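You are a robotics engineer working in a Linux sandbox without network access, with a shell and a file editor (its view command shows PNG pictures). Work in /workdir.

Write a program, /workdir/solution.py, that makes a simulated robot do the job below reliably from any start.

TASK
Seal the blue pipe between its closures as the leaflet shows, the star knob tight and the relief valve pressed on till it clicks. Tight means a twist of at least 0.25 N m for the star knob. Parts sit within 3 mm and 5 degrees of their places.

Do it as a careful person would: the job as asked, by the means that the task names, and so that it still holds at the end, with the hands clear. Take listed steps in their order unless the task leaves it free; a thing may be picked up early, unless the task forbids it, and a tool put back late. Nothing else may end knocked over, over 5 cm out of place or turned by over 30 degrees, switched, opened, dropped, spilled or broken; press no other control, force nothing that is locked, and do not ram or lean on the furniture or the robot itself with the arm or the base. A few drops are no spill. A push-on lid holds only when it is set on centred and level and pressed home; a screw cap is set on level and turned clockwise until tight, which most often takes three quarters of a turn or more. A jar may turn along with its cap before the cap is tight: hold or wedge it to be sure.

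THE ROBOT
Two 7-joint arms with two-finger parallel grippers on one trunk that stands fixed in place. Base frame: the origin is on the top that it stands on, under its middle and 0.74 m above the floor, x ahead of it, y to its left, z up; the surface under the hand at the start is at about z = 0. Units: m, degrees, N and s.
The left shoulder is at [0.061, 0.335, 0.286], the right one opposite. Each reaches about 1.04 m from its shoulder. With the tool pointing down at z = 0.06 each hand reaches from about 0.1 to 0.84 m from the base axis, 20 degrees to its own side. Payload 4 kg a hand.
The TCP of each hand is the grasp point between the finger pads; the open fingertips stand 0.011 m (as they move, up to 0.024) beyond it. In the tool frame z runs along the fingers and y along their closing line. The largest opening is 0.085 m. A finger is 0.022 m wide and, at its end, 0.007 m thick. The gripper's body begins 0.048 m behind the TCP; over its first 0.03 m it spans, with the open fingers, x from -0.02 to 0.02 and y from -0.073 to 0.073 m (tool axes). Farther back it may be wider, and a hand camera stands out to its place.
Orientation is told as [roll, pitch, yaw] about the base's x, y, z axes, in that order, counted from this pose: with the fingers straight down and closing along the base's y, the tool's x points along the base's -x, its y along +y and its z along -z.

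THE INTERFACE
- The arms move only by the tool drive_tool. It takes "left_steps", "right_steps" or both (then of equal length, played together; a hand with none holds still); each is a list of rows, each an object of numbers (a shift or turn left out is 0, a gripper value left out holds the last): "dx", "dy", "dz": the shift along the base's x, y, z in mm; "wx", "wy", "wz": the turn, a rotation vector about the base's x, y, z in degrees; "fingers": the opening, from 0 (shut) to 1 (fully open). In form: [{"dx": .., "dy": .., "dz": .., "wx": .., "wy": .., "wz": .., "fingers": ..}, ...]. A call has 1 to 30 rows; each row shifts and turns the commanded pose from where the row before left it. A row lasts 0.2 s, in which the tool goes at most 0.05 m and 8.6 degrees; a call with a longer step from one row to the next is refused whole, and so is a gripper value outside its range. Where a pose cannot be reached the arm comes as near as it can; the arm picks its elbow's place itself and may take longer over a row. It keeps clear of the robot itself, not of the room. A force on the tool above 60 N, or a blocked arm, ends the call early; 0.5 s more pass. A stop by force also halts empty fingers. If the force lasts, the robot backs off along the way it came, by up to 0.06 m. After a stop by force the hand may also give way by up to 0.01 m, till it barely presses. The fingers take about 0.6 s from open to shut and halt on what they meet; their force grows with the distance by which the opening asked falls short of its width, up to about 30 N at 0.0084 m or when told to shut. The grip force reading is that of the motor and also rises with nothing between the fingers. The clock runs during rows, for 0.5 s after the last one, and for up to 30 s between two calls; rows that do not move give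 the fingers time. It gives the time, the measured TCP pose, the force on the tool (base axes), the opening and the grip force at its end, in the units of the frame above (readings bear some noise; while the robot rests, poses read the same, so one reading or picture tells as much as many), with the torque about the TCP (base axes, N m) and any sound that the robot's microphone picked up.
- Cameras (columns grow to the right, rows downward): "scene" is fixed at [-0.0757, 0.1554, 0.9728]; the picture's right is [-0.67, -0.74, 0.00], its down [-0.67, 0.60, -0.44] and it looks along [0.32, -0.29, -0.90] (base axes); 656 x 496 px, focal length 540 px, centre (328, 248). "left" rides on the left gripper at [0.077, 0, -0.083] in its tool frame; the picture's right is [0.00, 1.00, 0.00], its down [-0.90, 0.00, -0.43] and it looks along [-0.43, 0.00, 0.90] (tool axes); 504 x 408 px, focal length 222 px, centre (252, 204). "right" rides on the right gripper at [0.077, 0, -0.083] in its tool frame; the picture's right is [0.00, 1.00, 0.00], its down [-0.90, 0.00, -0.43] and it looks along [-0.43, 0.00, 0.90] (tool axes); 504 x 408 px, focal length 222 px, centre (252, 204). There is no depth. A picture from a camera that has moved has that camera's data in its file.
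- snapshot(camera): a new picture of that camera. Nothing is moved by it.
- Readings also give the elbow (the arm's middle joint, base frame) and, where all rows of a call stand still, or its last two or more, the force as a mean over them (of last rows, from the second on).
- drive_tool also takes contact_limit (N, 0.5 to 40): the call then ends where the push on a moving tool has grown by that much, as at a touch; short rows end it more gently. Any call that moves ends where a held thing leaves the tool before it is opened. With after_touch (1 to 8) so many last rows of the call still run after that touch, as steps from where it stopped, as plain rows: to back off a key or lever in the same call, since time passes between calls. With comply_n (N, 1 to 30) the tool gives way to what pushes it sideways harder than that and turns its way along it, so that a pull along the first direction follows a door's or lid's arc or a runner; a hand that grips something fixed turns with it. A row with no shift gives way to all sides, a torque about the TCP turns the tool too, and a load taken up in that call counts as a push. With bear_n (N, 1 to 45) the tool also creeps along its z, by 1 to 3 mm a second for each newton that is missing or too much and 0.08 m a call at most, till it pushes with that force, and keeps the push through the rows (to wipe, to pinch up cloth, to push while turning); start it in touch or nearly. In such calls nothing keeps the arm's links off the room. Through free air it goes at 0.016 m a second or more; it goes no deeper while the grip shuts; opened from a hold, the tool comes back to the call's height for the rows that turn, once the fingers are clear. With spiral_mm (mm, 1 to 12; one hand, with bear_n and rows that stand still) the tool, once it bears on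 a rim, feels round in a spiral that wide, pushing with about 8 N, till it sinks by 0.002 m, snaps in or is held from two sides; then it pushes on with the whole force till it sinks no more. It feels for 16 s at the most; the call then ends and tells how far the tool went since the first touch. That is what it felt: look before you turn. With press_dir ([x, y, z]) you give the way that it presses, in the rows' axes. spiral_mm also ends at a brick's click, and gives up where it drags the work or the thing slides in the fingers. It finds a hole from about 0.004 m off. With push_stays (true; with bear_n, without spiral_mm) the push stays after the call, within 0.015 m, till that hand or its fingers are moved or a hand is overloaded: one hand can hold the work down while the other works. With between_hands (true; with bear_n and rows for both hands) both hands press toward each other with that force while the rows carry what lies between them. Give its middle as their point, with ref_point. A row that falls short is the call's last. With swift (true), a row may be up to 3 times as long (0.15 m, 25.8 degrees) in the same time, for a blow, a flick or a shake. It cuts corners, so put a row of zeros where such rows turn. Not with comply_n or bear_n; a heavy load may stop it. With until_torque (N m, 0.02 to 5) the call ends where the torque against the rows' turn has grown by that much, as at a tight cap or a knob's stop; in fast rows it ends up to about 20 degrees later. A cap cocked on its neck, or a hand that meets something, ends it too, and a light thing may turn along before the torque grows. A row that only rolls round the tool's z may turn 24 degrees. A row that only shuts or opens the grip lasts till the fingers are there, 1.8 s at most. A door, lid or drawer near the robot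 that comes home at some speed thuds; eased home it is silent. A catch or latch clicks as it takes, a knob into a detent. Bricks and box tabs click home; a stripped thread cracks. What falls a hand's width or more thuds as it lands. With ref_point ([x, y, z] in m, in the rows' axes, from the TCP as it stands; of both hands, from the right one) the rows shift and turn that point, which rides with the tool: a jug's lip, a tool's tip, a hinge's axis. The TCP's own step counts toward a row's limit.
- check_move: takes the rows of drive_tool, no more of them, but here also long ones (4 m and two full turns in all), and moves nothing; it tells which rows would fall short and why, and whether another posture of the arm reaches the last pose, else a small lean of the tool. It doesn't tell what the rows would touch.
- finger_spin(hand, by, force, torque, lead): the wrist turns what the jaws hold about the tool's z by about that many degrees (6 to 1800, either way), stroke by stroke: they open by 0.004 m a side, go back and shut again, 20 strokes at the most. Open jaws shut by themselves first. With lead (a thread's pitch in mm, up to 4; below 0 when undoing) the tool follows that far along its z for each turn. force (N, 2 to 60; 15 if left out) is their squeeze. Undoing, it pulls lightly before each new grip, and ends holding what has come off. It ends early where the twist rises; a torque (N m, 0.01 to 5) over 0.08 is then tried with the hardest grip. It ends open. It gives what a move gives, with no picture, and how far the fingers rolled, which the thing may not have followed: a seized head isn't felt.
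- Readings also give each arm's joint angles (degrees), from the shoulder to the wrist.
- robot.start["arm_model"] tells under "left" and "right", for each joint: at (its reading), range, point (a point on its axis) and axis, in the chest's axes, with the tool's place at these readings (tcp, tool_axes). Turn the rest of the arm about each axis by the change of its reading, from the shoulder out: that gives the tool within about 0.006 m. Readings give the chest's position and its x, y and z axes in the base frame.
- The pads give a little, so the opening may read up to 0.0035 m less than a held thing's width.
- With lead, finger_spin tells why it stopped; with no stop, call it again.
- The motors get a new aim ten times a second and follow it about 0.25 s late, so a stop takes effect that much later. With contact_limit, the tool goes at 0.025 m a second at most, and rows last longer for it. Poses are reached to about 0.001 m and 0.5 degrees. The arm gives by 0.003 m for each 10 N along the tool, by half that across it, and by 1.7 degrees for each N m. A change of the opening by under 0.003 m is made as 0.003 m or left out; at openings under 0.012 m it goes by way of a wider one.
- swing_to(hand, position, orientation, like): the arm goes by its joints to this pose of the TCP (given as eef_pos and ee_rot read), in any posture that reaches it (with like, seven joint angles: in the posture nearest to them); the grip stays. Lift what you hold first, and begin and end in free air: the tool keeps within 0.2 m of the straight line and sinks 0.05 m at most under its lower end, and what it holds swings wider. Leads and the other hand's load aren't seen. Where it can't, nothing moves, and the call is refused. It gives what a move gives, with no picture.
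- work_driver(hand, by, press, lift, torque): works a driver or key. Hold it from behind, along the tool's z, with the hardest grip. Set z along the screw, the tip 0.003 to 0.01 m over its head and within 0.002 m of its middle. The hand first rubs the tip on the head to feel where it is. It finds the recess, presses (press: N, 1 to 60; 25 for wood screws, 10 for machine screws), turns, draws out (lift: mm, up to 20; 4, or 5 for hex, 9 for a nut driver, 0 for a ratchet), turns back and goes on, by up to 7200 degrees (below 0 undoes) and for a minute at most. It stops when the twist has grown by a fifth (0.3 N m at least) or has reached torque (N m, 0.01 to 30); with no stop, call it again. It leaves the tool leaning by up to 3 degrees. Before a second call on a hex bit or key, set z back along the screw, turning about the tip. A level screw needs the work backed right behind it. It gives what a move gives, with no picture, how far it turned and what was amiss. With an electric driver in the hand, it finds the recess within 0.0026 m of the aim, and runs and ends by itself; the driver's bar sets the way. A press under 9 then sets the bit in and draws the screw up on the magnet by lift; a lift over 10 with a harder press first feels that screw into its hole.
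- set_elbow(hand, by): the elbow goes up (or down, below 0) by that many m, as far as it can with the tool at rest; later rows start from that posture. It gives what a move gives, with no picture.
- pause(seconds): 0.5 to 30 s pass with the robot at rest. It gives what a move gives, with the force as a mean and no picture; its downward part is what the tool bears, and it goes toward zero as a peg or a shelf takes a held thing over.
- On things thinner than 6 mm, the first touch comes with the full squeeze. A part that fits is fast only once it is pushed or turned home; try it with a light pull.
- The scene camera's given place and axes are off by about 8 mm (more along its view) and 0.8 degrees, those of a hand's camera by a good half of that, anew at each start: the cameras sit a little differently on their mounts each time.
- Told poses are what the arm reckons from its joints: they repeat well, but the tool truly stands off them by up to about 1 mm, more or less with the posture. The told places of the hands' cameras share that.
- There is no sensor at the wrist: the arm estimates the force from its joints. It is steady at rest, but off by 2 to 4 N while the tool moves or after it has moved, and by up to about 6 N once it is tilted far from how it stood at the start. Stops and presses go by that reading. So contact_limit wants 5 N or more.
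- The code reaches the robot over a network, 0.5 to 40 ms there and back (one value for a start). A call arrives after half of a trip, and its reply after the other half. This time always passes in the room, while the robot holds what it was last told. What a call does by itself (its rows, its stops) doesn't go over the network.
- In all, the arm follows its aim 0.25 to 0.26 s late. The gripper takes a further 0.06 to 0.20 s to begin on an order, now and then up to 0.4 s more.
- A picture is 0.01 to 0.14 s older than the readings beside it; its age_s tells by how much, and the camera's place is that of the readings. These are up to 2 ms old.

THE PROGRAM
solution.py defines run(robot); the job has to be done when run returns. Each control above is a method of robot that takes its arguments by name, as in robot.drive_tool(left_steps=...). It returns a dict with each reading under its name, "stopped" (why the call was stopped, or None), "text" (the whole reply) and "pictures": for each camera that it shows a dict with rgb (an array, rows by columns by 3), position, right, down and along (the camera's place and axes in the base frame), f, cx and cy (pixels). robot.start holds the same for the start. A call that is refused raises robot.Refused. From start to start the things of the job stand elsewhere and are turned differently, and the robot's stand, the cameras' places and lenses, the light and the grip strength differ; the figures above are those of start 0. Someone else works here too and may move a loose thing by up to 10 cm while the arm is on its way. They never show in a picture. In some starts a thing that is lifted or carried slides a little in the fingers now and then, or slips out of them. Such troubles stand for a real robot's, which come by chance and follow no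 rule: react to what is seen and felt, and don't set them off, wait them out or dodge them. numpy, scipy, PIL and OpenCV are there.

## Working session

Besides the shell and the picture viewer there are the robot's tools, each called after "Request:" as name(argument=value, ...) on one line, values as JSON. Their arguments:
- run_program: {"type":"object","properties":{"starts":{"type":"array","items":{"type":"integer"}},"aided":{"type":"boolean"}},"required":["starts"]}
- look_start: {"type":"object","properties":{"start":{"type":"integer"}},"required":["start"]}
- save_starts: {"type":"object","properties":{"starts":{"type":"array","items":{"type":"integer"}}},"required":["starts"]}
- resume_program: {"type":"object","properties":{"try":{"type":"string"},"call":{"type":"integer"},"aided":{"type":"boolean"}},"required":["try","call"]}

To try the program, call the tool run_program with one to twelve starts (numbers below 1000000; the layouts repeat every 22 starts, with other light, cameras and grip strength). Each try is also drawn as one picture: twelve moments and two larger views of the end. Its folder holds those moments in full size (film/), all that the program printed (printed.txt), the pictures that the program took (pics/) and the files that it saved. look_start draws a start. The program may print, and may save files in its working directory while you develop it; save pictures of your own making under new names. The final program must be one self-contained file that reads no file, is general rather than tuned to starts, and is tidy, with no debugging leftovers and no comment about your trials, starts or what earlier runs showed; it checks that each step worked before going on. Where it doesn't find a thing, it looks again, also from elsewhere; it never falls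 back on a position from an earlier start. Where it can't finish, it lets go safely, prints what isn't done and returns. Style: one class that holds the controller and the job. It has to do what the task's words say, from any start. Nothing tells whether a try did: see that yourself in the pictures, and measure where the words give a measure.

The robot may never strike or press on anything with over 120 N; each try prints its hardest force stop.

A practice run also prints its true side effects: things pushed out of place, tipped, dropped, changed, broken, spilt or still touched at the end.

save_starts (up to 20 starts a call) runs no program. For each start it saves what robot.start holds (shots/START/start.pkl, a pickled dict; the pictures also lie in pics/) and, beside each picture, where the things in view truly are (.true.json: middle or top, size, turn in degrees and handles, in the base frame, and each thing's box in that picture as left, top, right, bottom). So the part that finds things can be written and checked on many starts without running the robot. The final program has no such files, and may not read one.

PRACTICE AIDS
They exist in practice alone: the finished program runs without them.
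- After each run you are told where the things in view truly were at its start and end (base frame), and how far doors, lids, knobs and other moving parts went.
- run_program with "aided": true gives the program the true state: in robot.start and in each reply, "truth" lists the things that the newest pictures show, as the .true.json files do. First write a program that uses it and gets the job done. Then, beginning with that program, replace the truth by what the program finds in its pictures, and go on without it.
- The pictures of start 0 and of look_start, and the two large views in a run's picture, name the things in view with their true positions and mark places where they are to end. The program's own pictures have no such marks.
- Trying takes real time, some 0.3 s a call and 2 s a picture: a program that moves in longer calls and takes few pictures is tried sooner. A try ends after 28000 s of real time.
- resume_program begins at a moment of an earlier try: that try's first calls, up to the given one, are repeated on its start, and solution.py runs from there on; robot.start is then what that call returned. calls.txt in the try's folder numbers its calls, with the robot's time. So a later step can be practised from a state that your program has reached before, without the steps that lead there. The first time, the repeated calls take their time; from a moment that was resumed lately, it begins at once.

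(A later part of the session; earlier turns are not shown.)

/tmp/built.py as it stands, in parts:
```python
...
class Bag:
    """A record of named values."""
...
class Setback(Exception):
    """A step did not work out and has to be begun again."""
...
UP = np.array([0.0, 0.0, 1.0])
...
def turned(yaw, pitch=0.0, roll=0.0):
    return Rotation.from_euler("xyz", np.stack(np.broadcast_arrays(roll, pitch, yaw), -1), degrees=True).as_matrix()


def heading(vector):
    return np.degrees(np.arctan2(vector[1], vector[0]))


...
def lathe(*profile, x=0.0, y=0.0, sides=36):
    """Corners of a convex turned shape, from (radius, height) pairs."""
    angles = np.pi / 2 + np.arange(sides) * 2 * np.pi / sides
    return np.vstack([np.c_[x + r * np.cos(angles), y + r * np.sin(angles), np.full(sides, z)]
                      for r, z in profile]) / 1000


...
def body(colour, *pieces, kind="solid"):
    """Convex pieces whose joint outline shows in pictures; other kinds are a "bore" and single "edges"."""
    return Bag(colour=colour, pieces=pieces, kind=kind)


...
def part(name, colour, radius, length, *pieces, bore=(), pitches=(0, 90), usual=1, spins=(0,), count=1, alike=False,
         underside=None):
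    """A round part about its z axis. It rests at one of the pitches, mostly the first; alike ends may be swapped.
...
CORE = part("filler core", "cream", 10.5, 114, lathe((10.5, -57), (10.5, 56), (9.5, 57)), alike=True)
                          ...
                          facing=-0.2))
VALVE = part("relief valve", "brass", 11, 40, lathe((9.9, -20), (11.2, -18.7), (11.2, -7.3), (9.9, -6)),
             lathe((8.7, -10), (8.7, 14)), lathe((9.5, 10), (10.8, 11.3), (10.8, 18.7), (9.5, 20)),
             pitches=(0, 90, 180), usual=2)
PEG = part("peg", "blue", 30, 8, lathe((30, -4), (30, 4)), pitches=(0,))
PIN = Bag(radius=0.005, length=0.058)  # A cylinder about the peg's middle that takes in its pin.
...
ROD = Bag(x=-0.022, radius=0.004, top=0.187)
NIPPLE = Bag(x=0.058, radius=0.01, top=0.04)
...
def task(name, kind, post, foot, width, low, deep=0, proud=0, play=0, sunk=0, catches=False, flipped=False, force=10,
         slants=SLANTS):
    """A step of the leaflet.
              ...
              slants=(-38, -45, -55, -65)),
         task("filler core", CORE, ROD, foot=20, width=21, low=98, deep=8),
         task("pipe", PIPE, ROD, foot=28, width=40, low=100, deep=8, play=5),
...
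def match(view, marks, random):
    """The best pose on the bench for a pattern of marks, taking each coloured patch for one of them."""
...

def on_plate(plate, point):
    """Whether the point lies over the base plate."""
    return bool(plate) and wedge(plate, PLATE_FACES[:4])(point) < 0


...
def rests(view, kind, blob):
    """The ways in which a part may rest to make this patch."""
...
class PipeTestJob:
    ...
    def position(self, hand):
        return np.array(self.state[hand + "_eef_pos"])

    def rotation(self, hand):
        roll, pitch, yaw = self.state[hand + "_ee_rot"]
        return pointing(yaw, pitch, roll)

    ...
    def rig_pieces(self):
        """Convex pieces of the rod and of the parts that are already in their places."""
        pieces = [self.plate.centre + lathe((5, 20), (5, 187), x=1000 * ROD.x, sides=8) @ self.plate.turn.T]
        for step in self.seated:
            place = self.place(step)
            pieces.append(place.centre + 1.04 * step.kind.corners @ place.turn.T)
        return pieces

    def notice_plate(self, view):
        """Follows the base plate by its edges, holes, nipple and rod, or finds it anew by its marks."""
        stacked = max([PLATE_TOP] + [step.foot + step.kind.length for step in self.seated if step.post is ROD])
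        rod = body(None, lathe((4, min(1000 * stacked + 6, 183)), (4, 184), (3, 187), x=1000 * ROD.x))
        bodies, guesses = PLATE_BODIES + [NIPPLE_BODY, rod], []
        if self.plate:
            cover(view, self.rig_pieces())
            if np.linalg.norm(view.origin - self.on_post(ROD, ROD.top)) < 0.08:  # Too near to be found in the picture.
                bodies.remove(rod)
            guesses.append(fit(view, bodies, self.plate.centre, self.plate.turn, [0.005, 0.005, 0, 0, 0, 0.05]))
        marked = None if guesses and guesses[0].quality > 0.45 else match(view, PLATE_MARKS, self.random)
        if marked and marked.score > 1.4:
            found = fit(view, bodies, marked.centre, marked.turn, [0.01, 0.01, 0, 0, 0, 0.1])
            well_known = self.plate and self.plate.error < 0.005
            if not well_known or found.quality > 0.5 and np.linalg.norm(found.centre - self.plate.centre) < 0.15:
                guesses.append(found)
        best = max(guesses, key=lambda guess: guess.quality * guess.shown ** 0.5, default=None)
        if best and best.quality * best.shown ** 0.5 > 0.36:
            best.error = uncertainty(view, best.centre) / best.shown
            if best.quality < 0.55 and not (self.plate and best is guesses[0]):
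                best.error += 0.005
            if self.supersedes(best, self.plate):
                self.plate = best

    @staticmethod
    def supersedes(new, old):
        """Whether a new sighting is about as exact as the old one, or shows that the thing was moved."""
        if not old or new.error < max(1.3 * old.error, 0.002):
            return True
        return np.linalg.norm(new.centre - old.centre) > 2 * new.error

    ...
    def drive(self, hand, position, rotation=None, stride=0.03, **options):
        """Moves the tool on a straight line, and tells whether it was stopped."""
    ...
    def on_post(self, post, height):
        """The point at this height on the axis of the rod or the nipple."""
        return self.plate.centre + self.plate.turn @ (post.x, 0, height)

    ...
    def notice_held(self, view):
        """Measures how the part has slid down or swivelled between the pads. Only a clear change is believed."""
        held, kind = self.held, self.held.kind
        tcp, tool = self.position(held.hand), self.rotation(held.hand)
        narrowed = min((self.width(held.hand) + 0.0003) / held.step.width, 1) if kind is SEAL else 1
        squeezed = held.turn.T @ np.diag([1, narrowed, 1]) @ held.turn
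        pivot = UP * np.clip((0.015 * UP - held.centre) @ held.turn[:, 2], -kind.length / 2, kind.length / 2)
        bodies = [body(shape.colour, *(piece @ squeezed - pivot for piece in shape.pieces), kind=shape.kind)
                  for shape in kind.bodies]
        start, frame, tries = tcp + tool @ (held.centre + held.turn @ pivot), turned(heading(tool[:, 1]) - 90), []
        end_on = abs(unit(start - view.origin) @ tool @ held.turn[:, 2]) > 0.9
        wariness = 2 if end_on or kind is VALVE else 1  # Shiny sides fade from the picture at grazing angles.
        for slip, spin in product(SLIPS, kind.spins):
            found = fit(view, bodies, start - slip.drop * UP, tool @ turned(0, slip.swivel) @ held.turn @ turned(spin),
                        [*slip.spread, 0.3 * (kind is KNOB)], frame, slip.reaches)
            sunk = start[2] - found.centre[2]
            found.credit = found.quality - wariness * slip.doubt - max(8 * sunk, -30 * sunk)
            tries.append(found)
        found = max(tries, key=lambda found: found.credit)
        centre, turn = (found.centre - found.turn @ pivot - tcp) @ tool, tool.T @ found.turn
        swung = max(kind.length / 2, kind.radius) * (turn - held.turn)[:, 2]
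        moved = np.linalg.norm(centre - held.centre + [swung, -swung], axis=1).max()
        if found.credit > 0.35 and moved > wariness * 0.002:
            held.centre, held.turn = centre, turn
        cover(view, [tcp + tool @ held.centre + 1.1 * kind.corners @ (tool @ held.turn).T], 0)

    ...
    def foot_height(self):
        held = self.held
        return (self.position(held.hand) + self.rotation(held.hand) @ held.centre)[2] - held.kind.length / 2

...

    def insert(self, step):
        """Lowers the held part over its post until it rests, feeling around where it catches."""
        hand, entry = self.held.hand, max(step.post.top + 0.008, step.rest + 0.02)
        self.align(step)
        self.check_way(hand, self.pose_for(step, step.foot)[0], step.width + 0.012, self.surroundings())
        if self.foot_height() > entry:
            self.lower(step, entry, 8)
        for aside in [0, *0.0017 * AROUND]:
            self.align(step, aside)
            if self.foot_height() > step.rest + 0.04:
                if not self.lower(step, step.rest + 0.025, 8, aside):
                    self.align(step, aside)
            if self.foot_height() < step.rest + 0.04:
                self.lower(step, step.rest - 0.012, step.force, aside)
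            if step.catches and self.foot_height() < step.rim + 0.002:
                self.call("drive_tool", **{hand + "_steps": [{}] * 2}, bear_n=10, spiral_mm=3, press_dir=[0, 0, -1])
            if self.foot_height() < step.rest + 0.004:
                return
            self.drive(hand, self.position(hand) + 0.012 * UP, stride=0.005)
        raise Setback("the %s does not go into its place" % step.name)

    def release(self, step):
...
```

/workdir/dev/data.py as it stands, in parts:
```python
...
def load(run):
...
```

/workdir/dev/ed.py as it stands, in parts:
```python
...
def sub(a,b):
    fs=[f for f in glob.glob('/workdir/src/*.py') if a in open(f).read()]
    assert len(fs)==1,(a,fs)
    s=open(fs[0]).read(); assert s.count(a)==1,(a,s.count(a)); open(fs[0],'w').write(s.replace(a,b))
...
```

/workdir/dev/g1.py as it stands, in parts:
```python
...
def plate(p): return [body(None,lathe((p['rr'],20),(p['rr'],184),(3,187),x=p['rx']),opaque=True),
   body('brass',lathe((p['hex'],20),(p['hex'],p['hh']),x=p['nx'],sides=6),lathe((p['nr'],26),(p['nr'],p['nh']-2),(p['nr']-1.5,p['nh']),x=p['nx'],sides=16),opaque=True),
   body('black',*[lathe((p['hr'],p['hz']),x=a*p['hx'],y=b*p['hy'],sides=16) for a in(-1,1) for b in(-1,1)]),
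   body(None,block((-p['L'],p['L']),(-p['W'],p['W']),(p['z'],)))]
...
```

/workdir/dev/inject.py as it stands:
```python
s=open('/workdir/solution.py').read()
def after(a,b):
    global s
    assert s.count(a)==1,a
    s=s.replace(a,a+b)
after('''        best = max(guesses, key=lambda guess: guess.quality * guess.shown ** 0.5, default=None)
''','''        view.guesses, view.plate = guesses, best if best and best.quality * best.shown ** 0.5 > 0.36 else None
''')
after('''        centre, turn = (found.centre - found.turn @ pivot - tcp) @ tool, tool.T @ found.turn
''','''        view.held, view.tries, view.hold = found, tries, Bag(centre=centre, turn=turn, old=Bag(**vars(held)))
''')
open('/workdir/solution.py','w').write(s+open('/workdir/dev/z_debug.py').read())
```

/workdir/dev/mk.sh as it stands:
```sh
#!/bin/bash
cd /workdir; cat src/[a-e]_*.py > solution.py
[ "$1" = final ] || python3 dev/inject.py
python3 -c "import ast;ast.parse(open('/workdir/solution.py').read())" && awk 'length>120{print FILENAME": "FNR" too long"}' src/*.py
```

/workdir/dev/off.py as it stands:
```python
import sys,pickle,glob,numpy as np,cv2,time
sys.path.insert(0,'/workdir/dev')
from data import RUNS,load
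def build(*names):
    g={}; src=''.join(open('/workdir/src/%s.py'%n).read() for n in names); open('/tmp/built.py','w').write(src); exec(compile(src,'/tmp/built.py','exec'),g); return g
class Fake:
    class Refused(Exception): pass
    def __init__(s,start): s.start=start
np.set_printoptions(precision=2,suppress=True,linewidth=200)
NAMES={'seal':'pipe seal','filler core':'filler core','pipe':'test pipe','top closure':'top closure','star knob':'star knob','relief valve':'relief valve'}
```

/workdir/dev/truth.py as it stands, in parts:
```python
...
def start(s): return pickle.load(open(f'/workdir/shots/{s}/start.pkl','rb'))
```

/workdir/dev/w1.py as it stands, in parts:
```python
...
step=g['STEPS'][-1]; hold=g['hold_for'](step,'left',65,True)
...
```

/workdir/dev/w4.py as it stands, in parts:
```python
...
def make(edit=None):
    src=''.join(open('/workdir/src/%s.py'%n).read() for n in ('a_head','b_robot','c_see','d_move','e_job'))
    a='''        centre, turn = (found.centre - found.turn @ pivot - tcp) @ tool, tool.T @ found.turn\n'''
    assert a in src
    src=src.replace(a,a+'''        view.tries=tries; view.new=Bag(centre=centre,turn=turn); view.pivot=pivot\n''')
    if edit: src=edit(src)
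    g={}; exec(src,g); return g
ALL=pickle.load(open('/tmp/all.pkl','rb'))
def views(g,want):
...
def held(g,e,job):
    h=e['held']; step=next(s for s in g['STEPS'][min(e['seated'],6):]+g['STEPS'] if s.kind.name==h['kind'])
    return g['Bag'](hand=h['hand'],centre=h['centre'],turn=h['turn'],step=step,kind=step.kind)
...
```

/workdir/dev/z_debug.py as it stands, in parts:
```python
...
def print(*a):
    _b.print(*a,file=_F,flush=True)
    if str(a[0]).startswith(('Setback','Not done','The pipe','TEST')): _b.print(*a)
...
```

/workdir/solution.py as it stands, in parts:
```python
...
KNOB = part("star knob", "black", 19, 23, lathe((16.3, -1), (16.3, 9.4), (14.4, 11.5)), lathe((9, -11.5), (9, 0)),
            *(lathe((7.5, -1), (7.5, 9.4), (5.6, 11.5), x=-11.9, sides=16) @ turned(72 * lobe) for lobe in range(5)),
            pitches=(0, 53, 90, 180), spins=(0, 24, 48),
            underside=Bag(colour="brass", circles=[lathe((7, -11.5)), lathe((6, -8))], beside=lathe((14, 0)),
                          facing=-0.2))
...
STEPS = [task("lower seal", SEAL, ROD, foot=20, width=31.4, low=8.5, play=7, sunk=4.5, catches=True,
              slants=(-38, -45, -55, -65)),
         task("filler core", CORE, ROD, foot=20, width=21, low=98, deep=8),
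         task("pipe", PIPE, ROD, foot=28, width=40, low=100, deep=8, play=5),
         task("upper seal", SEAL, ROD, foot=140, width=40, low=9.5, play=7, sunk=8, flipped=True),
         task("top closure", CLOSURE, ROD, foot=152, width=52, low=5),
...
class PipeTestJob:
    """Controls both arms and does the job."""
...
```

```bash
cd /workdir/dev; cat > w9.py <<'EOF'
from w4 import *
g=make(); Bag=g['Bag']; R=[]
def truth(e):
    T=[t for t in e['truth'] or [] if t['name']=='bottom closure']
    return T and T[0]
S=[[.005,.005,0,0,0,.05],[.005,.005,.001,0,0,.05],[.005,.005,.003,0,0,.05],[.005,.005,.002,.005,.005,.05],[.005,.005,.003,.01,.01,.05]]
for job,e,v in views(g,lambda e:e['held'] and e['held']['hand']==e['cam'] and e['plate'] is not None and truth(e) and e['run']!='033_start23'):
    t=truth(e); Tt=g['turned'](t['yaw']); ct=np.array(t['centre'])*g['FLAT']
    job.plate=Bag(centre=e['plate'][0],turn=e['plate'][1],error=.002); job.seated=g['STEPS'][:e['seated']]; job.held=H=held(g,e,job)
    post=H.step.post; tcp,T=job.position(e['cam']),job.rotation(e['cam']); c=tcp+T@H.centre; tp=ct+Tt@(post.x,0,0)
    if np.linalg.norm((c-tp)[:2])>.008 or c[2]-H.kind.length/2<post.top: continue
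    g['cover'](v,[c+1.1*H.kind.corners@(T@H.turn).T],0); g['cover'](v,job.rig_pieces())
    stacked=max([.02]+[s.foot+s.kind.length for s in job.seated if s.post is g['ROD']]); lathe=g['lathe']
    rod=g['body'](None,lathe((4,min(1000*stacked+6,183)),(4,184),(3,187),x=-22)); bodies=g['PLATE_BODIES']+[g['NIPPLE_BODY'],rod]
    if np.linalg.norm(v.origin-job.on_post(g['ROD'],.187))<.08: bodies.remove(rod)
    row=[]
    for s in S:
        f=g['fit'](v,bodies,job.plate.centre,job.plate.turn,s); p=f.centre+f.turn@(post.x,0,post.top); row.append([*(1000*(p-tp)[:2]),1000*(p[2]-post.top),f.quality,f.shown])
    if row[0][3]*row[0][4]**.5>.36: R.append((post is g['NIPPLE'],v.origin[2],np.array(row),e['run'],e['n'],1000*np.linalg.norm((job.on_post(post,0)-tp)[:2]),g['angle_between'](T[:,2],-g['UP'])*np.sign(T[2,0])))
pickle.dump(R,open('/tmp/R9.pkl','wb'))
for name,sel in (('rod',lambda r:not r[0]),('nipple high',lambda r:r[0] and r[1]>.25),('nipple low',lambda r:r[0] and .13<r[1]<.25),('nipple graze',lambda r:r[0] and r[1]<.13)):
    E=np.array([np.linalg.norm(r[2][:,:2],axis=1) for r in R if sel(r)]); print(name,len(E),'rms',np.sqrt((E**2).mean(0)),'p90',np.percentile(E,90,axis=0),'max',E.max(0),'prior rms %.2f'%np.sqrt(np.mean([r[5]**2 for r in R if sel(r)])))
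for r in R:
    if r[0] and r[1]<.25: print(r[3],r[4],'z%.0f sl%.0f'%(1000*r[1],r[6]),np.linalg.norm(r[2][:,:2],axis=1),r[2][:,2],'q%.2f s%.2f'%tuple(r[2][0,3:]),'prior %.1f'%r[5])
EOF
time python3 w9.py
```

```text
rod 735 rms [1.   1.02 1.1  1.09 1.49] p90 [1.52 1.53 1.68 1.64 2.38] max [3.57 3.57 4.01 3.51 5.29] prior rms 1.01
nipple high 32 rms [1.05 1.06 1.11 1.08 1.08] p90 [1.43 1.4  1.58 1.48 1.51] max [2.43 2.34 2.22 2.25 2.27] prior rms 1.06
nipple low 22 rms [0.9  0.97 1.05 1.06 1.12] p90 [1.36 1.61 1.59 1.67 1.7 ] max [1.78 2.06 2.64 2.5  2.68] prior rms 1.13
nipple graze 16 rms [1.57 1.45 1.46 1.67 1.77] p90 [2.2  2.1  2.13 2.41 2.54] max [3.32 3.19 3.19 3.14 3.12] prior rms 0.93
026_start26 74 z206 sl55 [0.66 0.64 0.64 0.61 0.56] [ 0.   -0.05 -0.06 -0.18 -0.32] q0.76 s0.38 prior 1.0
028_start12 132 z100 sl-45 [0.93 1.36 1.42 1.73 1.8 ] [ 0.   -0.34 -0.38 -0.64 -0.69] q0.70 s0.80 prior 1.5
028_start6 127 z101 sl-45 [0.91 0.57 0.55 0.84 0.93] [ 0.    0.26  0.28  0.02 -0.08] q0.70 s0.79 prior 1.6
028_start8 135 z78 sl-55 [1.91 0.82 0.67 0.82 1.77] [0.   0.61 0.73 0.58 0.08] q0.58 s0.84 prior 0.6
029_start23 85 z74 sl-55 [0.98 1.02 1.02 0.95 0.86] [-0.   -0.03 -0.03 -0.04  0.03] q0.62 s0.79 prior 0.4
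029_start24 98 z136 sl-30 [0.66 0.68 0.68 0.75 0.79] [-0.    0.03  0.04  0.26  0.48] q0.69 s0.70 prior 1.1
029_start26 83 z202 sl55 [0.59 0.59 0.59 0.54 0.49] [-0.    0.    0.   -0.18 -0.44] q0.76 s0.37 prior 0.8
029_start28 81 z201 sl65 [0.58 1.77 1.83 1.81 1.6 ] [ 0.   -2.4  -2.49 -2.64 -2.94] q0.69 s0.47 prior 1.3
034_start1 71 z78 sl-55 [1.37 1.03 1.02 1.27 1.27] [-0.    0.24  0.25  0.02  0.01] q0.62 s0.80 prior 0.9
034_start1 72 z75 sl-55 [1.2  1.01 0.99 1.02 0.97] [-0.    0.15  0.16  0.1   0.15] q0.58 s0.80 prior 0.9
034_start1 90 z98 sl-45 [0.71 0.75 0.73 0.92 0.92] [-0.   -0.02 -0.03 -0.17 -0.17] q0.65 s0.79 prior 1.2
034_start10 68 z141 sl-30 [0.79 0.39 0.27 0.24 0.11] [ 0.   -0.45 -0.57 -0.76 -1.04] q0.66 s0.71 prior 1.4
034_start23 73 z76 sl-55 [1.91 1.44 1.42 1.6  1.51] [0.   0.31 0.33 0.14 0.2 ] q0.56 s0.79 prior 0.5
034_start24 66 z137 sl-30 [0.58 0.69 0.73 0.72 0.75] [0.   0.21 0.27 0.33 0.43] q0.73 s0.70 prior 1.1
034_start26 79 z206 sl55 [1.02 1.01 1.   0.93 0.86] [ 0.    0.1   0.15 -0.02 -0.2 ] q0.77 s0.40 prior 2.0
034_start4 69 z192 sl65 [1.78 1.62 1.6  1.66 1.71] [0.   0.5  0.59 0.36 0.19] q0.79 s0.37 prior 0.2
038_start56 63 z159 sl-15 [0.91 0.8  0.77 0.76 0.69] [-0.    0.16  0.22  0.4   0.77] q0.74 s0.62 prior 0.8
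040_start1 86 z78 sl-55 [1.06 0.7  0.69 0.82 0.98] [-0.    0.24  0.25  0.15  0.05] q0.58 s0.80 prior 0.1
040_start12 79 z156 sl-15 [0.64 0.2  0.32 0.3  0.39] [0.   1.2  1.48 1.42 1.71] q0.60 s0.61 prior 0.9
040_start2 80 z139 sl-30 [0.31 0.44 0.49 0.44 0.41] [-0.    0.18  0.23  0.15  0.11] q0.74 s0.70 prior 0.5
040_start5 90 z47 sl-65 [3.32 3.19 3.19 3.14 3.12] [-0.    0.05  0.05  0.05  0.05] q0.58 s0.84 prior 0.8
044_start1 99 z184 sl65 [0.62 0.61 0.61 0.56 0.49] [-0.   -0.06 -0.07 -0.34 -0.62] q0.78 s0.35 prior 1.2
044_start10 69 z142 sl-30 [0.35 0.12 0.11 0.14 0.17] [ 0.   -0.3  -0.36 -0.51 -0.71] q0.66 s0.70 prior 1.2
044_start12 81 z160 sl-15 [0.06 0.4  0.55 0.49 0.6 ] [0.   0.7  0.98 1.   1.55] q0.61 s0.62 prior 1.1
044_start16 126 z102 sl-45 [0.47 1.44 1.63 2.03 2.16] [0.   0.65 0.78 1.12 1.23] q0.62 s0.81 prior 0.2
044_start5 135 z194 sl2 [1.74 1.58 1.54 1.45 1.2 ] [ 0.   -0.51 -0.6  -0.26  0.47] q0.54 s0.65 prior 1.5
044_start6 128 z188 sl65 [0.69 0.92 1.07 1.04 1.22] [-0.   -0.66 -1.1  -1.47 -2.65] q0.68 s0.40 prior 0.5
044_start7 76 z102 sl-45 [1.01 1.07 1.08 1.67 1.84] [ 0.   -0.07 -0.08 -0.57 -0.7 ] q0.67 s0.79 prior 0.8
045_start11 83 z79 sl-55 [0.94 0.78 0.76 1.48 1.85] [ 0.    0.1   0.11 -0.34 -0.55] q0.60 s0.81 prior 0.9
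045_start13 79 z199 sl65 [0.88 0.79 0.79 0.8  0.68] [-0.    0.16  0.12 -0.03 -0.2 ] q0.69 s0.48 prior 0.5
045_start2 118 z166 sl-15 [0.31 0.23 0.2  0.2  0.16] [ 0.   -0.18 -0.23 -0.27 -0.34] q0.69 s0.64 prior 0.9
045_start20 98 z155 sl-15 [1.38 2.06 2.64 2.5  2.68] [-0.   -1.12 -1.9  -1.74 -2.05] q0.59 s0.63 prior 0.4
045_start23 104 z171 sl-15 [1.09 0.87 0.83 1.67 2.42] [ 0.    0.29  0.35 -0.5  -1.48] q0.59 s0.64 prior 1.1
045_start3 103 z208 sl55 [0.57 0.76 0.96 0.95 1.02] [ 0.   -0.84 -1.42 -1.81 -3.05] q0.64 s0.46 prior 0.4
045_start4 91 z77 sl-55 [2.05 1.14 1.09 1.68 1.67] [0.   0.55 0.57 0.11 0.1 ] q0.58 s0.70 prior 0.8
045_start8 84 z163 sl-15 [1.17 1.03 0.99 0.99 0.97] [0.   0.39 0.51 0.57 0.79] q0.58 s0.62 prior 2.4
045_start9 101 z76 sl-55 [1.25 1.69 1.73 1.77 1.78] [-0.   -0.18 -0.2  -0.21 -0.21] q0.75 s0.84 prior 0.2
047_start109 64 z101 sl-45 [2.36 2.51 2.52 2.78 2.92] [-0.   -0.14 -0.15 -0.47 -0.63] q0.79 s0.81 prior 1.5
real	1m41.264s
user	1m37.290s
sys	0m0.713s
```

```bash
cd /workdir; python3 - <<'EOF'
import glob,re,numpy as np,collections,os
N=collections.Counter(); M=collections.defaultdict(list)
for r in sorted(glob.glob('runs/0[2-4]*')):
    if r[5:8]<'026': continue
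    f=r+'/debug.txt' if os.path.exists(r+'/debug.txt') else r+'/printed.txt'
    if not os.path.exists(f): continue
    L=open(f).read().split('\n')
    for i,l in enumerate(L):
        m=re.match(r'\s+foot ([\d.-]+) \(rest ([\d.]+)\)',l)
        if m:
            foot,rest=map(float,m.groups())
            if foot<rest+4: N[rest]+=1
            elif 'stopped' in L[i-1] and "'dz': 4.0" in ' '.join(L[i+1:i+3]): M[rest].append((r[5:],foot))
for k in N: print(k,N[k],M[k])
EOF
cd dev; python3 - <<'EOF'
import pickle,numpy as np
R=pickle.load(open('/tmp/R9.pkl','rb'))
for r in R:
    if r[0] and r[1]<.13: print(r[3],r[6].round(),r[2][0,:2].round(1))
EOF
```

```text
20.0 195 [('027_start1', 27.3), ('027_start1', 27.3), ('027_start1', 27.2), ('027_start1', 27.4), ('027_start1', 27.1), ('027_start1', 27.3), ('027_start1', 27.4), ('027_start1', 27.4), ('027_start1', 27.5), ('027_start1', 27.3), ('027_start1', 27.5), ('027_start1', 27.2), ('027_start1', 27.3), ('027_start1', 27.7), ('027_start1', 27.3), ('027_start1', 27.2), ('027_start1', 35.5), ('027_start1', 35.6), ('027_start1', 35.6), ('027_start1', 35.5), ('027_start1', 35.4), ('027_start1', 35.5), ('027_start1', 35.5), ('027_start1', 35.3), ('027_start1', 35.4), ('027_start1', 35.4), ('027_start1', 35.2), ('027_start1', 35.2), ('027_start1', 35.3), ('027_start1', 35.2), ('027_start1', 35.1), ('027_start1', 35.5), ('027_start1', 35.6), ('027_start1', 35.7), ('027_start1', 35.6), ('027_start1', 35.6), ('027_start1', 35.5), ('027_start1', 35.6), ('027_start1', 35.5), ('027_start1', 35.6), ('027_start1', 36.5), ('027_start1', 36.1), ('027_start1', 36.0), ('027_start1', 35.8), ('027_start1', 35.3), ('027_start1', 35.4), ('027_start1', 35.6), ('027_start1', 35.3), ('028_start12', 187.5), ('028_start12', 63.5), ('029_start12', 36.9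), ('029_start12', 37.0), ('029_start12', 36.8), ('029_start12', 36.7), ('029_start12', 36.9), ('029_start12', 36.7), ('029_start12', 36.7), ('029_start12', 36.7), ('029_start12', 36.5), ('029_start12', 36.7), ('029_start12', 36.7), ('029_start12', 36.8), ('029_start12', 36.7), ('029_start12', 36.7), ('029_start12', 36.5), ('029_start12', 36.7), ('043_start16', 175.1), ('043_start16', 175.1), ('043_start16', 175.0), ('043_start16', 175.2), ('043_start16', 175.2), ('043_start16', 175.1), ('043_start16', 175.2), ('043_start16', 175.0), ('043_start16', 175.1), ('043_start16', 175.0), ('043_start16', 175.0), ('043_start16', 175.2), ('043_start16', 175.1), ('043_start16', 174.9), ('043_start16', 175.0), ('043_start16', 174.8), ('044_start5', 187.4), ('044_start5', 110.7)]
28.0 67 [('026_start26', 35.8), ('026_start26', 35.6), ('026_start26', 35.4), ('029_start26', 35.6), ('029_start26', 35.5), ('029_start26', 35.4), ('034_start26', 35.6), ('034_start26', 35.3), ('034_start26', 35.2), ('044_start10', 34.6), ('044_start16', 119.4), ('044_start16', 119.4), ('044_start16', 118.8), ('044_start16', 119.9), ('044_start16', 119.7), ('044_start16', 119.3), ('044_start16', 119.4), ('044_start16', 119.1), ('044_start16', 119.2), ('044_start16', 119.1), ('044_start16', 119.3), ('044_start16', 119.4), ('044_start16', 119.1), ('044_start16', 119.2), ('044_start16', 119.2), ('044_start16', 119.0)]
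140.0 62 []
152.0 57 [('028_start8', 172.5), ('028_start8', 182.0), ('028_start8', 181.3), ('028_start8', 170.4), ('028_start8', 170.6), ('028_start8', 170.5), ('028_start8', 170.7), ('028_start8', 170.7), ('043_start3', 157.3)]
179.0 51 [('029_start24', 185.1), ('029_start24', 184.7), ('029_start24', 186.5), ('044_start16', 185.8), ('044_start16', 186.4)]
33.5 38 [('034_start1', 41.2)]
028_start12 -45.0 [-0.9 -0.2]
028_start6 -45.0 [-0.8  0.4]
028_start8 -55.0 [1.8 0.5]
029_start23 -55.0 [-0.1 -1. ]
034_start1 -55.0 [-0.6 -1.2]
034_start1 -55.0 [-0.3 -1.2]
034_start1 -45.0 [-0.2 -0.7]
034_start23 -55.0 [-1.1 -1.6]
040_start1 -55.0 [-0.5 -0.9]
040_start5 -65.0 [-2.7  1.9]
044_start16 -45.0 [ 0.4 -0.1]
044_start7 -45.0 [-1.   0.2]
045_start11 -55.0 [-0.7  0.6]
045_start4 -55.0 [-2.   0.3]
045_start9 -55.0 [-0.8  1. ]
047_start109 -45.0 [-0.5  2.3]
```

```bash
cd /workdir/dev; cat > x1.py <<'EOF'
from w4 import *
g=make(); Bag=g['Bag']; R={}
def truth(e):
    T=[t for t in e['truth'] or [] if t['name']=='bottom closure']
    return T and T[0]
half=int(sys.argv[1]); runs=[r['run'] for r in ALL if r['run']!='033_start23'][half::2]
for job,e,v in views(g,lambda e:e['plate'] is not None and e['run'] in runs and truth(e)):
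    t=truth(e); job.plate=old=Bag(centre=e['plate'][0],turn=e['plate'][1],error=.0049); job.seated=g['STEPS'][:e['seated']]; crit=None
    if e['held'] and e['held']['hand']==e['cam']:
        job.held=H=held(g,e,job); tcp,T=job.position(e['cam']),job.rotation(e['cam']); c=tcp+T@H.centre
        g['cover'](v,[c+1.1*H.kind.corners@(T@H.turn).T],0); post=H.step.post
        if np.linalg.norm((c-job.on_post(post,0))[:2])<.008: crit=(H.step.name,post.x,c[2]-H.kind.length/2,post.top,H.step.rest)
    job.supersedes=lambda a,b:True; job.notice_plate(v); n=job.plate
    R.setdefault(e['run'],[]).append(dict(n=e['n'],new=None if n is old else (n.centre,g['heading'](n.turn[:,0]),n.error),truth=(np.array(t['centre'])*g['FLAT'],t['yaw']),crit=crit,eye=v.origin,cam=e['cam']))
pickle.dump(R,open('/tmp/X%d.pkl'%half,'wb'))
EOF
(python3 x1.py 0 & python3 x1.py 1; wait) 2>&1 | tail -3; cat > x2.py <<'EOF'
import pickle,numpy as np
R={**pickle.load(open('/tmp/X0.pkl','rb')),**pickle.load(open('/tmp/X1.pkl','rb'))}
def P(c,y,x): return c[:2]+x*np.array([np.cos(np.radians(y)),np.sin(np.radians(y))])
def sim(weight):
    E={}
    for run,L in R.items():
        p=None
        for e in L:
            n=e['new']
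            if n and (not p or n[2]<max(1.3*p[2],.002) or np.linalg.norm(n[0]-p[0])>2*n[2]):
                w=weight(n,p,e) if p and np.linalg.norm(n[0]-p[0])<.005 else 1
                p=(w*n[0]+(1-w)*p[0],p[1]+w*((n[1]-p[1]+180)%360-180),n[2]) if p else n
            if e['crit'] and p:
                name,x,foot,top,rest=e['crit']
                if top<foot<max(top+.008,rest+.02)+.005 or name=='lower seal' and foot<.05: E.setdefault(name+(' low' if e['eye'][2]<.13 else ''),[]).append(1000*np.linalg.norm(P(p[0],p[1],x)-P(*e['truth'],x)))
    return ' | '.join('%s %d %.2f/%.1f'%(k,len(v),np.sqrt(np.mean(np.square(v))),np.max(v)) for k,v in sorted(E.items()))
print('now  ',sim(lambda n,p,e:1))
print('half ',sim(lambda n,p,e:.5 if p[2]<.006 else 1))
print('var  ',sim(lambda n,p,e:p[2]**2/(p[2]**2+n[2]**2)))
print('lin  ',sim(lambda n,p,e:p[2]/(p[2]+n[2])))
print('graze',sim(lambda n,p,e:.35 if e['eye'][2]<.13 else 1))
EOF
python3 x2.py
```

```text
now   filler core 79 1.10/3.0 | lower seal 96 0.81/3.0 | lower seal low 140 1.14/2.3 | pipe 66 0.83/1.9 | relief valve 24 0.95/2.0 | relief valve low 16 1.01/2.4 | star knob 56 0.96/2.0 | top closure 59 0.90/2.6 | upper seal 60 0.92/2.5
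half  filler core 79 0.95/2.6 | lower seal 96 0.76/3.0 | lower seal low 140 0.95/1.9 | pipe 66 0.78/2.1 | relief valve 24 0.80/1.6 | relief valve low 16 0.97/1.9 | star knob 56 0.85/2.0 | top closure 59 0.80/2.3 | upper seal 60 0.76/1.7
var   filler core 79 0.94/2.7 | lower seal 96 0.76/3.0 | lower seal low 140 0.94/1.8 | pipe 66 0.76/1.9 | relief valve 24 0.80/1.6 | relief valve low 16 0.97/1.9 | star knob 56 0.83/2.0 | top closure 59 0.79/2.2 | upper seal 60 0.74/1.7
lin   filler core 79 0.94/2.7 | lower seal 96 0.76/3.0 | lower seal low 140 0.94/1.9 | pipe 66 0.77/2.0 | relief valve 24 0.80/1.6 | relief valve low 16 0.97/1.9 | star knob 56 0.84/2.0 | top closure 59 0.79/2.3 | upper seal 60 0.75/1.7
graze filler core 79 1.09/3.0 | lower seal 96 0.81/3.0 | lower seal low 140 0.91/1.8 | pipe 66 0.83/1.9 | relief valve 24 0.95/2.0 | relief valve low 16 0.95/1.8 | star knob 56 0.96/2.0 | top closure 59 0.90/2.6 | upper seal 60 0.92/2.5
```

```bash
cd /workdir; cat dev/ed.py; python3 - <<'EOF'
import sys; sys.path.insert(0,'/workdir/dev')
from ed import *
sub('''task("filler core", CORE, ROD, foot=20, width=21, low=98, deep=8),''','''task("filler core", CORE, ROD, foot=20, width=21, low=98, deep=8, sunk=16),''')
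sub('''VALVE = part("relief valve", "brass", 11, 40, lathe((9.9, -20), (11.2, -18.7), (11.2, -7.3), (9.9, -6)),
             lathe((8.7, -10), (8.7, 14)), lathe((9.5, 10), (10.8, 11.3), (10.8, 18.7), (9.5, 20)),
             pitches=(0, 90, 180), usual=2)
''','''VALVE_CAP = lathe((9.5, 10), (10.8, 11.3), (10.8, 18.7), (9.5, 20))
VALVE = part("relief valve", "brass", 11, 40, lathe((9.9, -20), (11.2, -18.7), (11.2, -7.3), (9.9, -6)),
             lathe((8.7, -10), (8.7, 14)), VALVE_CAP, pitches=(0, 90, 180), usual=2)
# Seen from the cap, the valve's sleeve mirrors the bench, and the valve seems to end at the sleeve's dark shoulder.
VALVE_TO_SHOULDER = body("dark", lathe((10.5, -6), (8.7, -4), (8.7, 14)), VALVE_CAP)
''')
sub('''                  for shape in kind.bodies]
        start, frame''','''                  for shape in kind.bodies + [VALVE_TO_SHOULDER] * (kind is VALVE)]
        start, frame''')
sub('''            if self.supersedes(best, self.plate):
                self.plate = best
''','''            if self.supersedes(best, self.plate):
                self.plate = averaged(best, self.plate)
''')
sub('''def on_plate(plate, point):''','''def averaged(new, old):
    """A new sighting of the base plate, drawn toward the old one if they agree on where the nipple is."""
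    if old and np.linalg.norm(new.centre - old.centre + NIPPLE.x * (new.turn - old.turn)[:, 0]) < 0.005:
        share = new.error ** 2 / (new.error ** 2 + old.error ** 2)
        new.centre = new.centre + share * (old.centre - new.centre)
        new.turn = turned(heading((new.turn + share * (old.turn - new.turn))[:, 0]))
    return new


def on_plate(plate, point):''')
sub('''    def insert(self, step):
        """Lowers the held part over its post until it rests, feeling around where it catches."""
''','''    def arrived(self, step):
        """Whether the held part has stopped where it rests. One that stands proud may be on or beside its post."""
        above = self.foot_height() - step.rest
        if step.rest == step.foot or step.kind is VALVE and self.clicked:
            return above < 0.004
        return abs(above) < 0.002

    def insert(self, step):
        """Lowers the held part over its post until it rests, feeling around where it catches."""
''')
sub('''            if self.foot_height() < step.rest + 0.004:
                return
            self.drive(hand, self.position(hand) + 0.012 * UP, stride=0.005)
        raise Setback("the %s does not go into its place" % step.name)
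''','''            if self.arrived(step):
                return
            self.drive(hand, self.position(hand) + max(step.rest + 0.018 - self.foot_height(), 0.012) * UP,
                       stride=0.005)
        self.held.setbacks += 1
        raise Setback("the %s does not go into its place" % step.name)
''')
EOF
dev/mk.sh; diff <(cat /tmp/src_046/[a-e]_*.py) <(cat src/[a-e]_*.py) | head -80; cd dev; python3 w1.py
```

```text
import glob
def sub(a,b):
    fs=[f for f in glob.glob('/workdir/src/*.py') if a in open(f).read()]
    assert len(fs)==1,(a,fs)
    s=open(fs[0]).read(); assert s.count(a)==1,(a,s.count(a)); open(fs[0],'w').write(s.replace(a,b))
def between(a,b,new):
    fs=[f for f in glob.glob('/workdir/src/*.py') if a in open(f).read()]
    assert len(fs)==1,(a,fs)
    s=open(fs[0]).read(); i=s.index(a); j=s.index(b,i); open(fs[0],'w').write(s[:i]+new+s[j:])
182a183
> VALVE_CAP = lathe((9.5, 10), (10.8, 11.3), (10.8, 18.7), (9.5, 20))
184,185c185,187
<              lathe((8.7, -10), (8.7, 14)), lathe((9.5, 10), (10.8, 11.3), (10.8, 18.7), (9.5, 20)),
<              pitches=(0, 90, 180), usual=2)
---
>              lathe((8.7, -10), (8.7, 14)), VALVE_CAP, pitches=(0, 90, 180), usual=2)
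> # Seen from the cap, the valve's sleeve mirrors the bench, and the valve seems to end at the sleeve's dark shoulder.
> VALVE_TO_SHOULDER = body("dark", lathe((10.5, -6), (8.7, -4), (8.7, 14)), VALVE_CAP)
254c256
<          task("filler core", CORE, ROD, foot=20, width=21, low=98, deep=8),
---
>          task("filler core", CORE, ROD, foot=20, width=21, low=98, deep=8, sunk=16),
517a520,528
> def averaged(new, old):
>     """A new sighting of the base plate, drawn toward the old one if they agree on where the nipple is."""
>     if old and np.linalg.norm(new.centre - old.centre + NIPPLE.x * (new.turn - old.turn)[:, 0]) < 0.005:
>         share = new.error ** 2 / (new.error ** 2 + old.error ** 2)
>         new.centre = new.centre + share * (old.centre - new.centre)
>         new.turn = turned(heading((new.turn + share * (old.turn - new.turn))[:, 0]))
>     return new
> 
> 
892c903
<                 self.plate = best
---
>                 self.plate = averaged(best, self.plate)
1375c1386
<                   for shape in kind.bodies]
---
>                   for shape in kind.bodies + [VALVE_TO_SHOULDER] * (kind is VALVE)]
1439a1451,1457
>     def arrived(self, step):
>         """Whether the held part has stopped where it rests. One that stands proud may be on or beside its post."""
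>         above = self.foot_height() - step.rest
>         if step.rest == step.foot or step.kind is VALVE and self.clicked:
>             return above < 0.004
>         return abs(above) < 0.002
> 
1456c1474
<             if self.foot_height() < step.rest + 0.004:
---
>             if self.arrived(step):
1458c1476,1478
<             self.drive(hand, self.position(hand) + 0.012 * UP, stride=0.005)
---
>             self.drive(hand, self.position(hand) + max(step.rest + 0.018 - self.foot_height(), 0.012) * UP,
>                        stride=0.005)
>         self.held.setbacks += 1
[ 75.09  -2.44 -77.77]
297 [  0.27 -24.89 -33.86] [0.42 0.44 0.11 0.05 0.44 0.45 0.14] [ 0.42  0.29 -0.05 -0.16  0.12  0.13 -0.21] [-0.06 -0.62 -0.04] [0.   0.04 0.  ] False
301 [ 0.62 64.76 45.43] [0.64 0.66 0.65 0.63 0.68 0.65 0.39] [ 0.64  0.52  0.5   0.47  0.36  0.34 -0.01] [-0.04 -0.24 -0.02] [0.25 0.03 0.54] False
304 [ 0.13 65.18 44.96] [0.41 0.41 0.41 0.39 0.07 0.28 0.36] [ 0.41  0.27  0.25  0.23 -0.32 -0.06  0.05] [-0.14 -0.41 -0.09] [0.21 0.01 0.44] False
310 [ 0.38 50.78 45.23] [0.43 0.43 0.42 0.4  0.25 0.45 0.45] [ 0.43  0.28  0.26  0.22 -0.2   0.14  0.12] [-0.18 -0.38 -0.15] [ 0.15 -0.02  0.33] False
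313 [ 0.37 50.77 45.22] [0.43 0.43 0.43 0.4  0.11 0.45 0.44] [ 0.43  0.28  0.27  0.22 -0.19  0.13  0.11] [-0.17 -0.38 -0.15] [ 0.19 -0.02  0.4 ] False
319 [-0.32 50.43 44.67] [0.42 0.43 0.41 0.39 0.02 0.44 0.44] [ 0.42  0.28  0.25  0.21 -0.28  0.12  0.11] [-0.24 -0.36 -0.21] [ 0.15 -0.04  0.32] False
323 [ 0.38 50.65 45.2 ] [0.43 0.44 0.43 0.41 0.02 0.45 0.45] [ 0.43  0.3   0.27  0.23 -0.28  0.14  0.12] [-0.24 -0.38 -0.21] [ 0.16 -0.05  0.33] False
```

```bash
cd /workdir; cat > dev/z_miss.py <<'EOF'


# ---- harness: the first hold of the knob and of the valve is believed wrongly and cannot be corrected by sight
_done=set(); _old_grasp=PipeTestJob.grasp; _old_held=PipeTestJob.notice_held
def _grasp(s,step,hold,centre):
    _old_grasp(s,step,hold,centre)
    if step.kind in(KNOB,VALVE) and step.kind.name not in _done and step in STEPS:
        _done.add(step.kind.name); h=s.held; h.blind=True
        r=np.random.default_rng(int(1e4*abs(s.robot.start['left_eef_pos'][0]))+len(_done)); k=r.integers(4); sg=r.choice([-1,1])
        if k<2 and step.kind is VALVE:
            piv=h.centre+h.turn[:,2]*0.014; R=turned(0,sg*(15,8)[k]); h.centre,h.turn=piv+R@(h.centre-piv),R@h.turn; what='swivel %d'%(sg*(15,8)[k])
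        elif k==3: h.centre=h.centre+0.003*h.turn[:,2]; what='slid 3'
        else: h.centre=h.centre+sg*0.0042*h.turn[:,0]; what='aside %d'%(4*sg)
        print('TEST',step.name,what)
def _held(s,view):
    h=s.held; c,t=h.centre,h.turn; _old_held(s,view)
    if getattr(h,'blind',0): h.centre,h.turn=c,t
PipeTestJob.grasp=_grasp; PipeTestJob.notice_held=_held
EOF
dev/mk.sh; cat dev/z_miss.py >> solution.py
```

```text
(no output)
```

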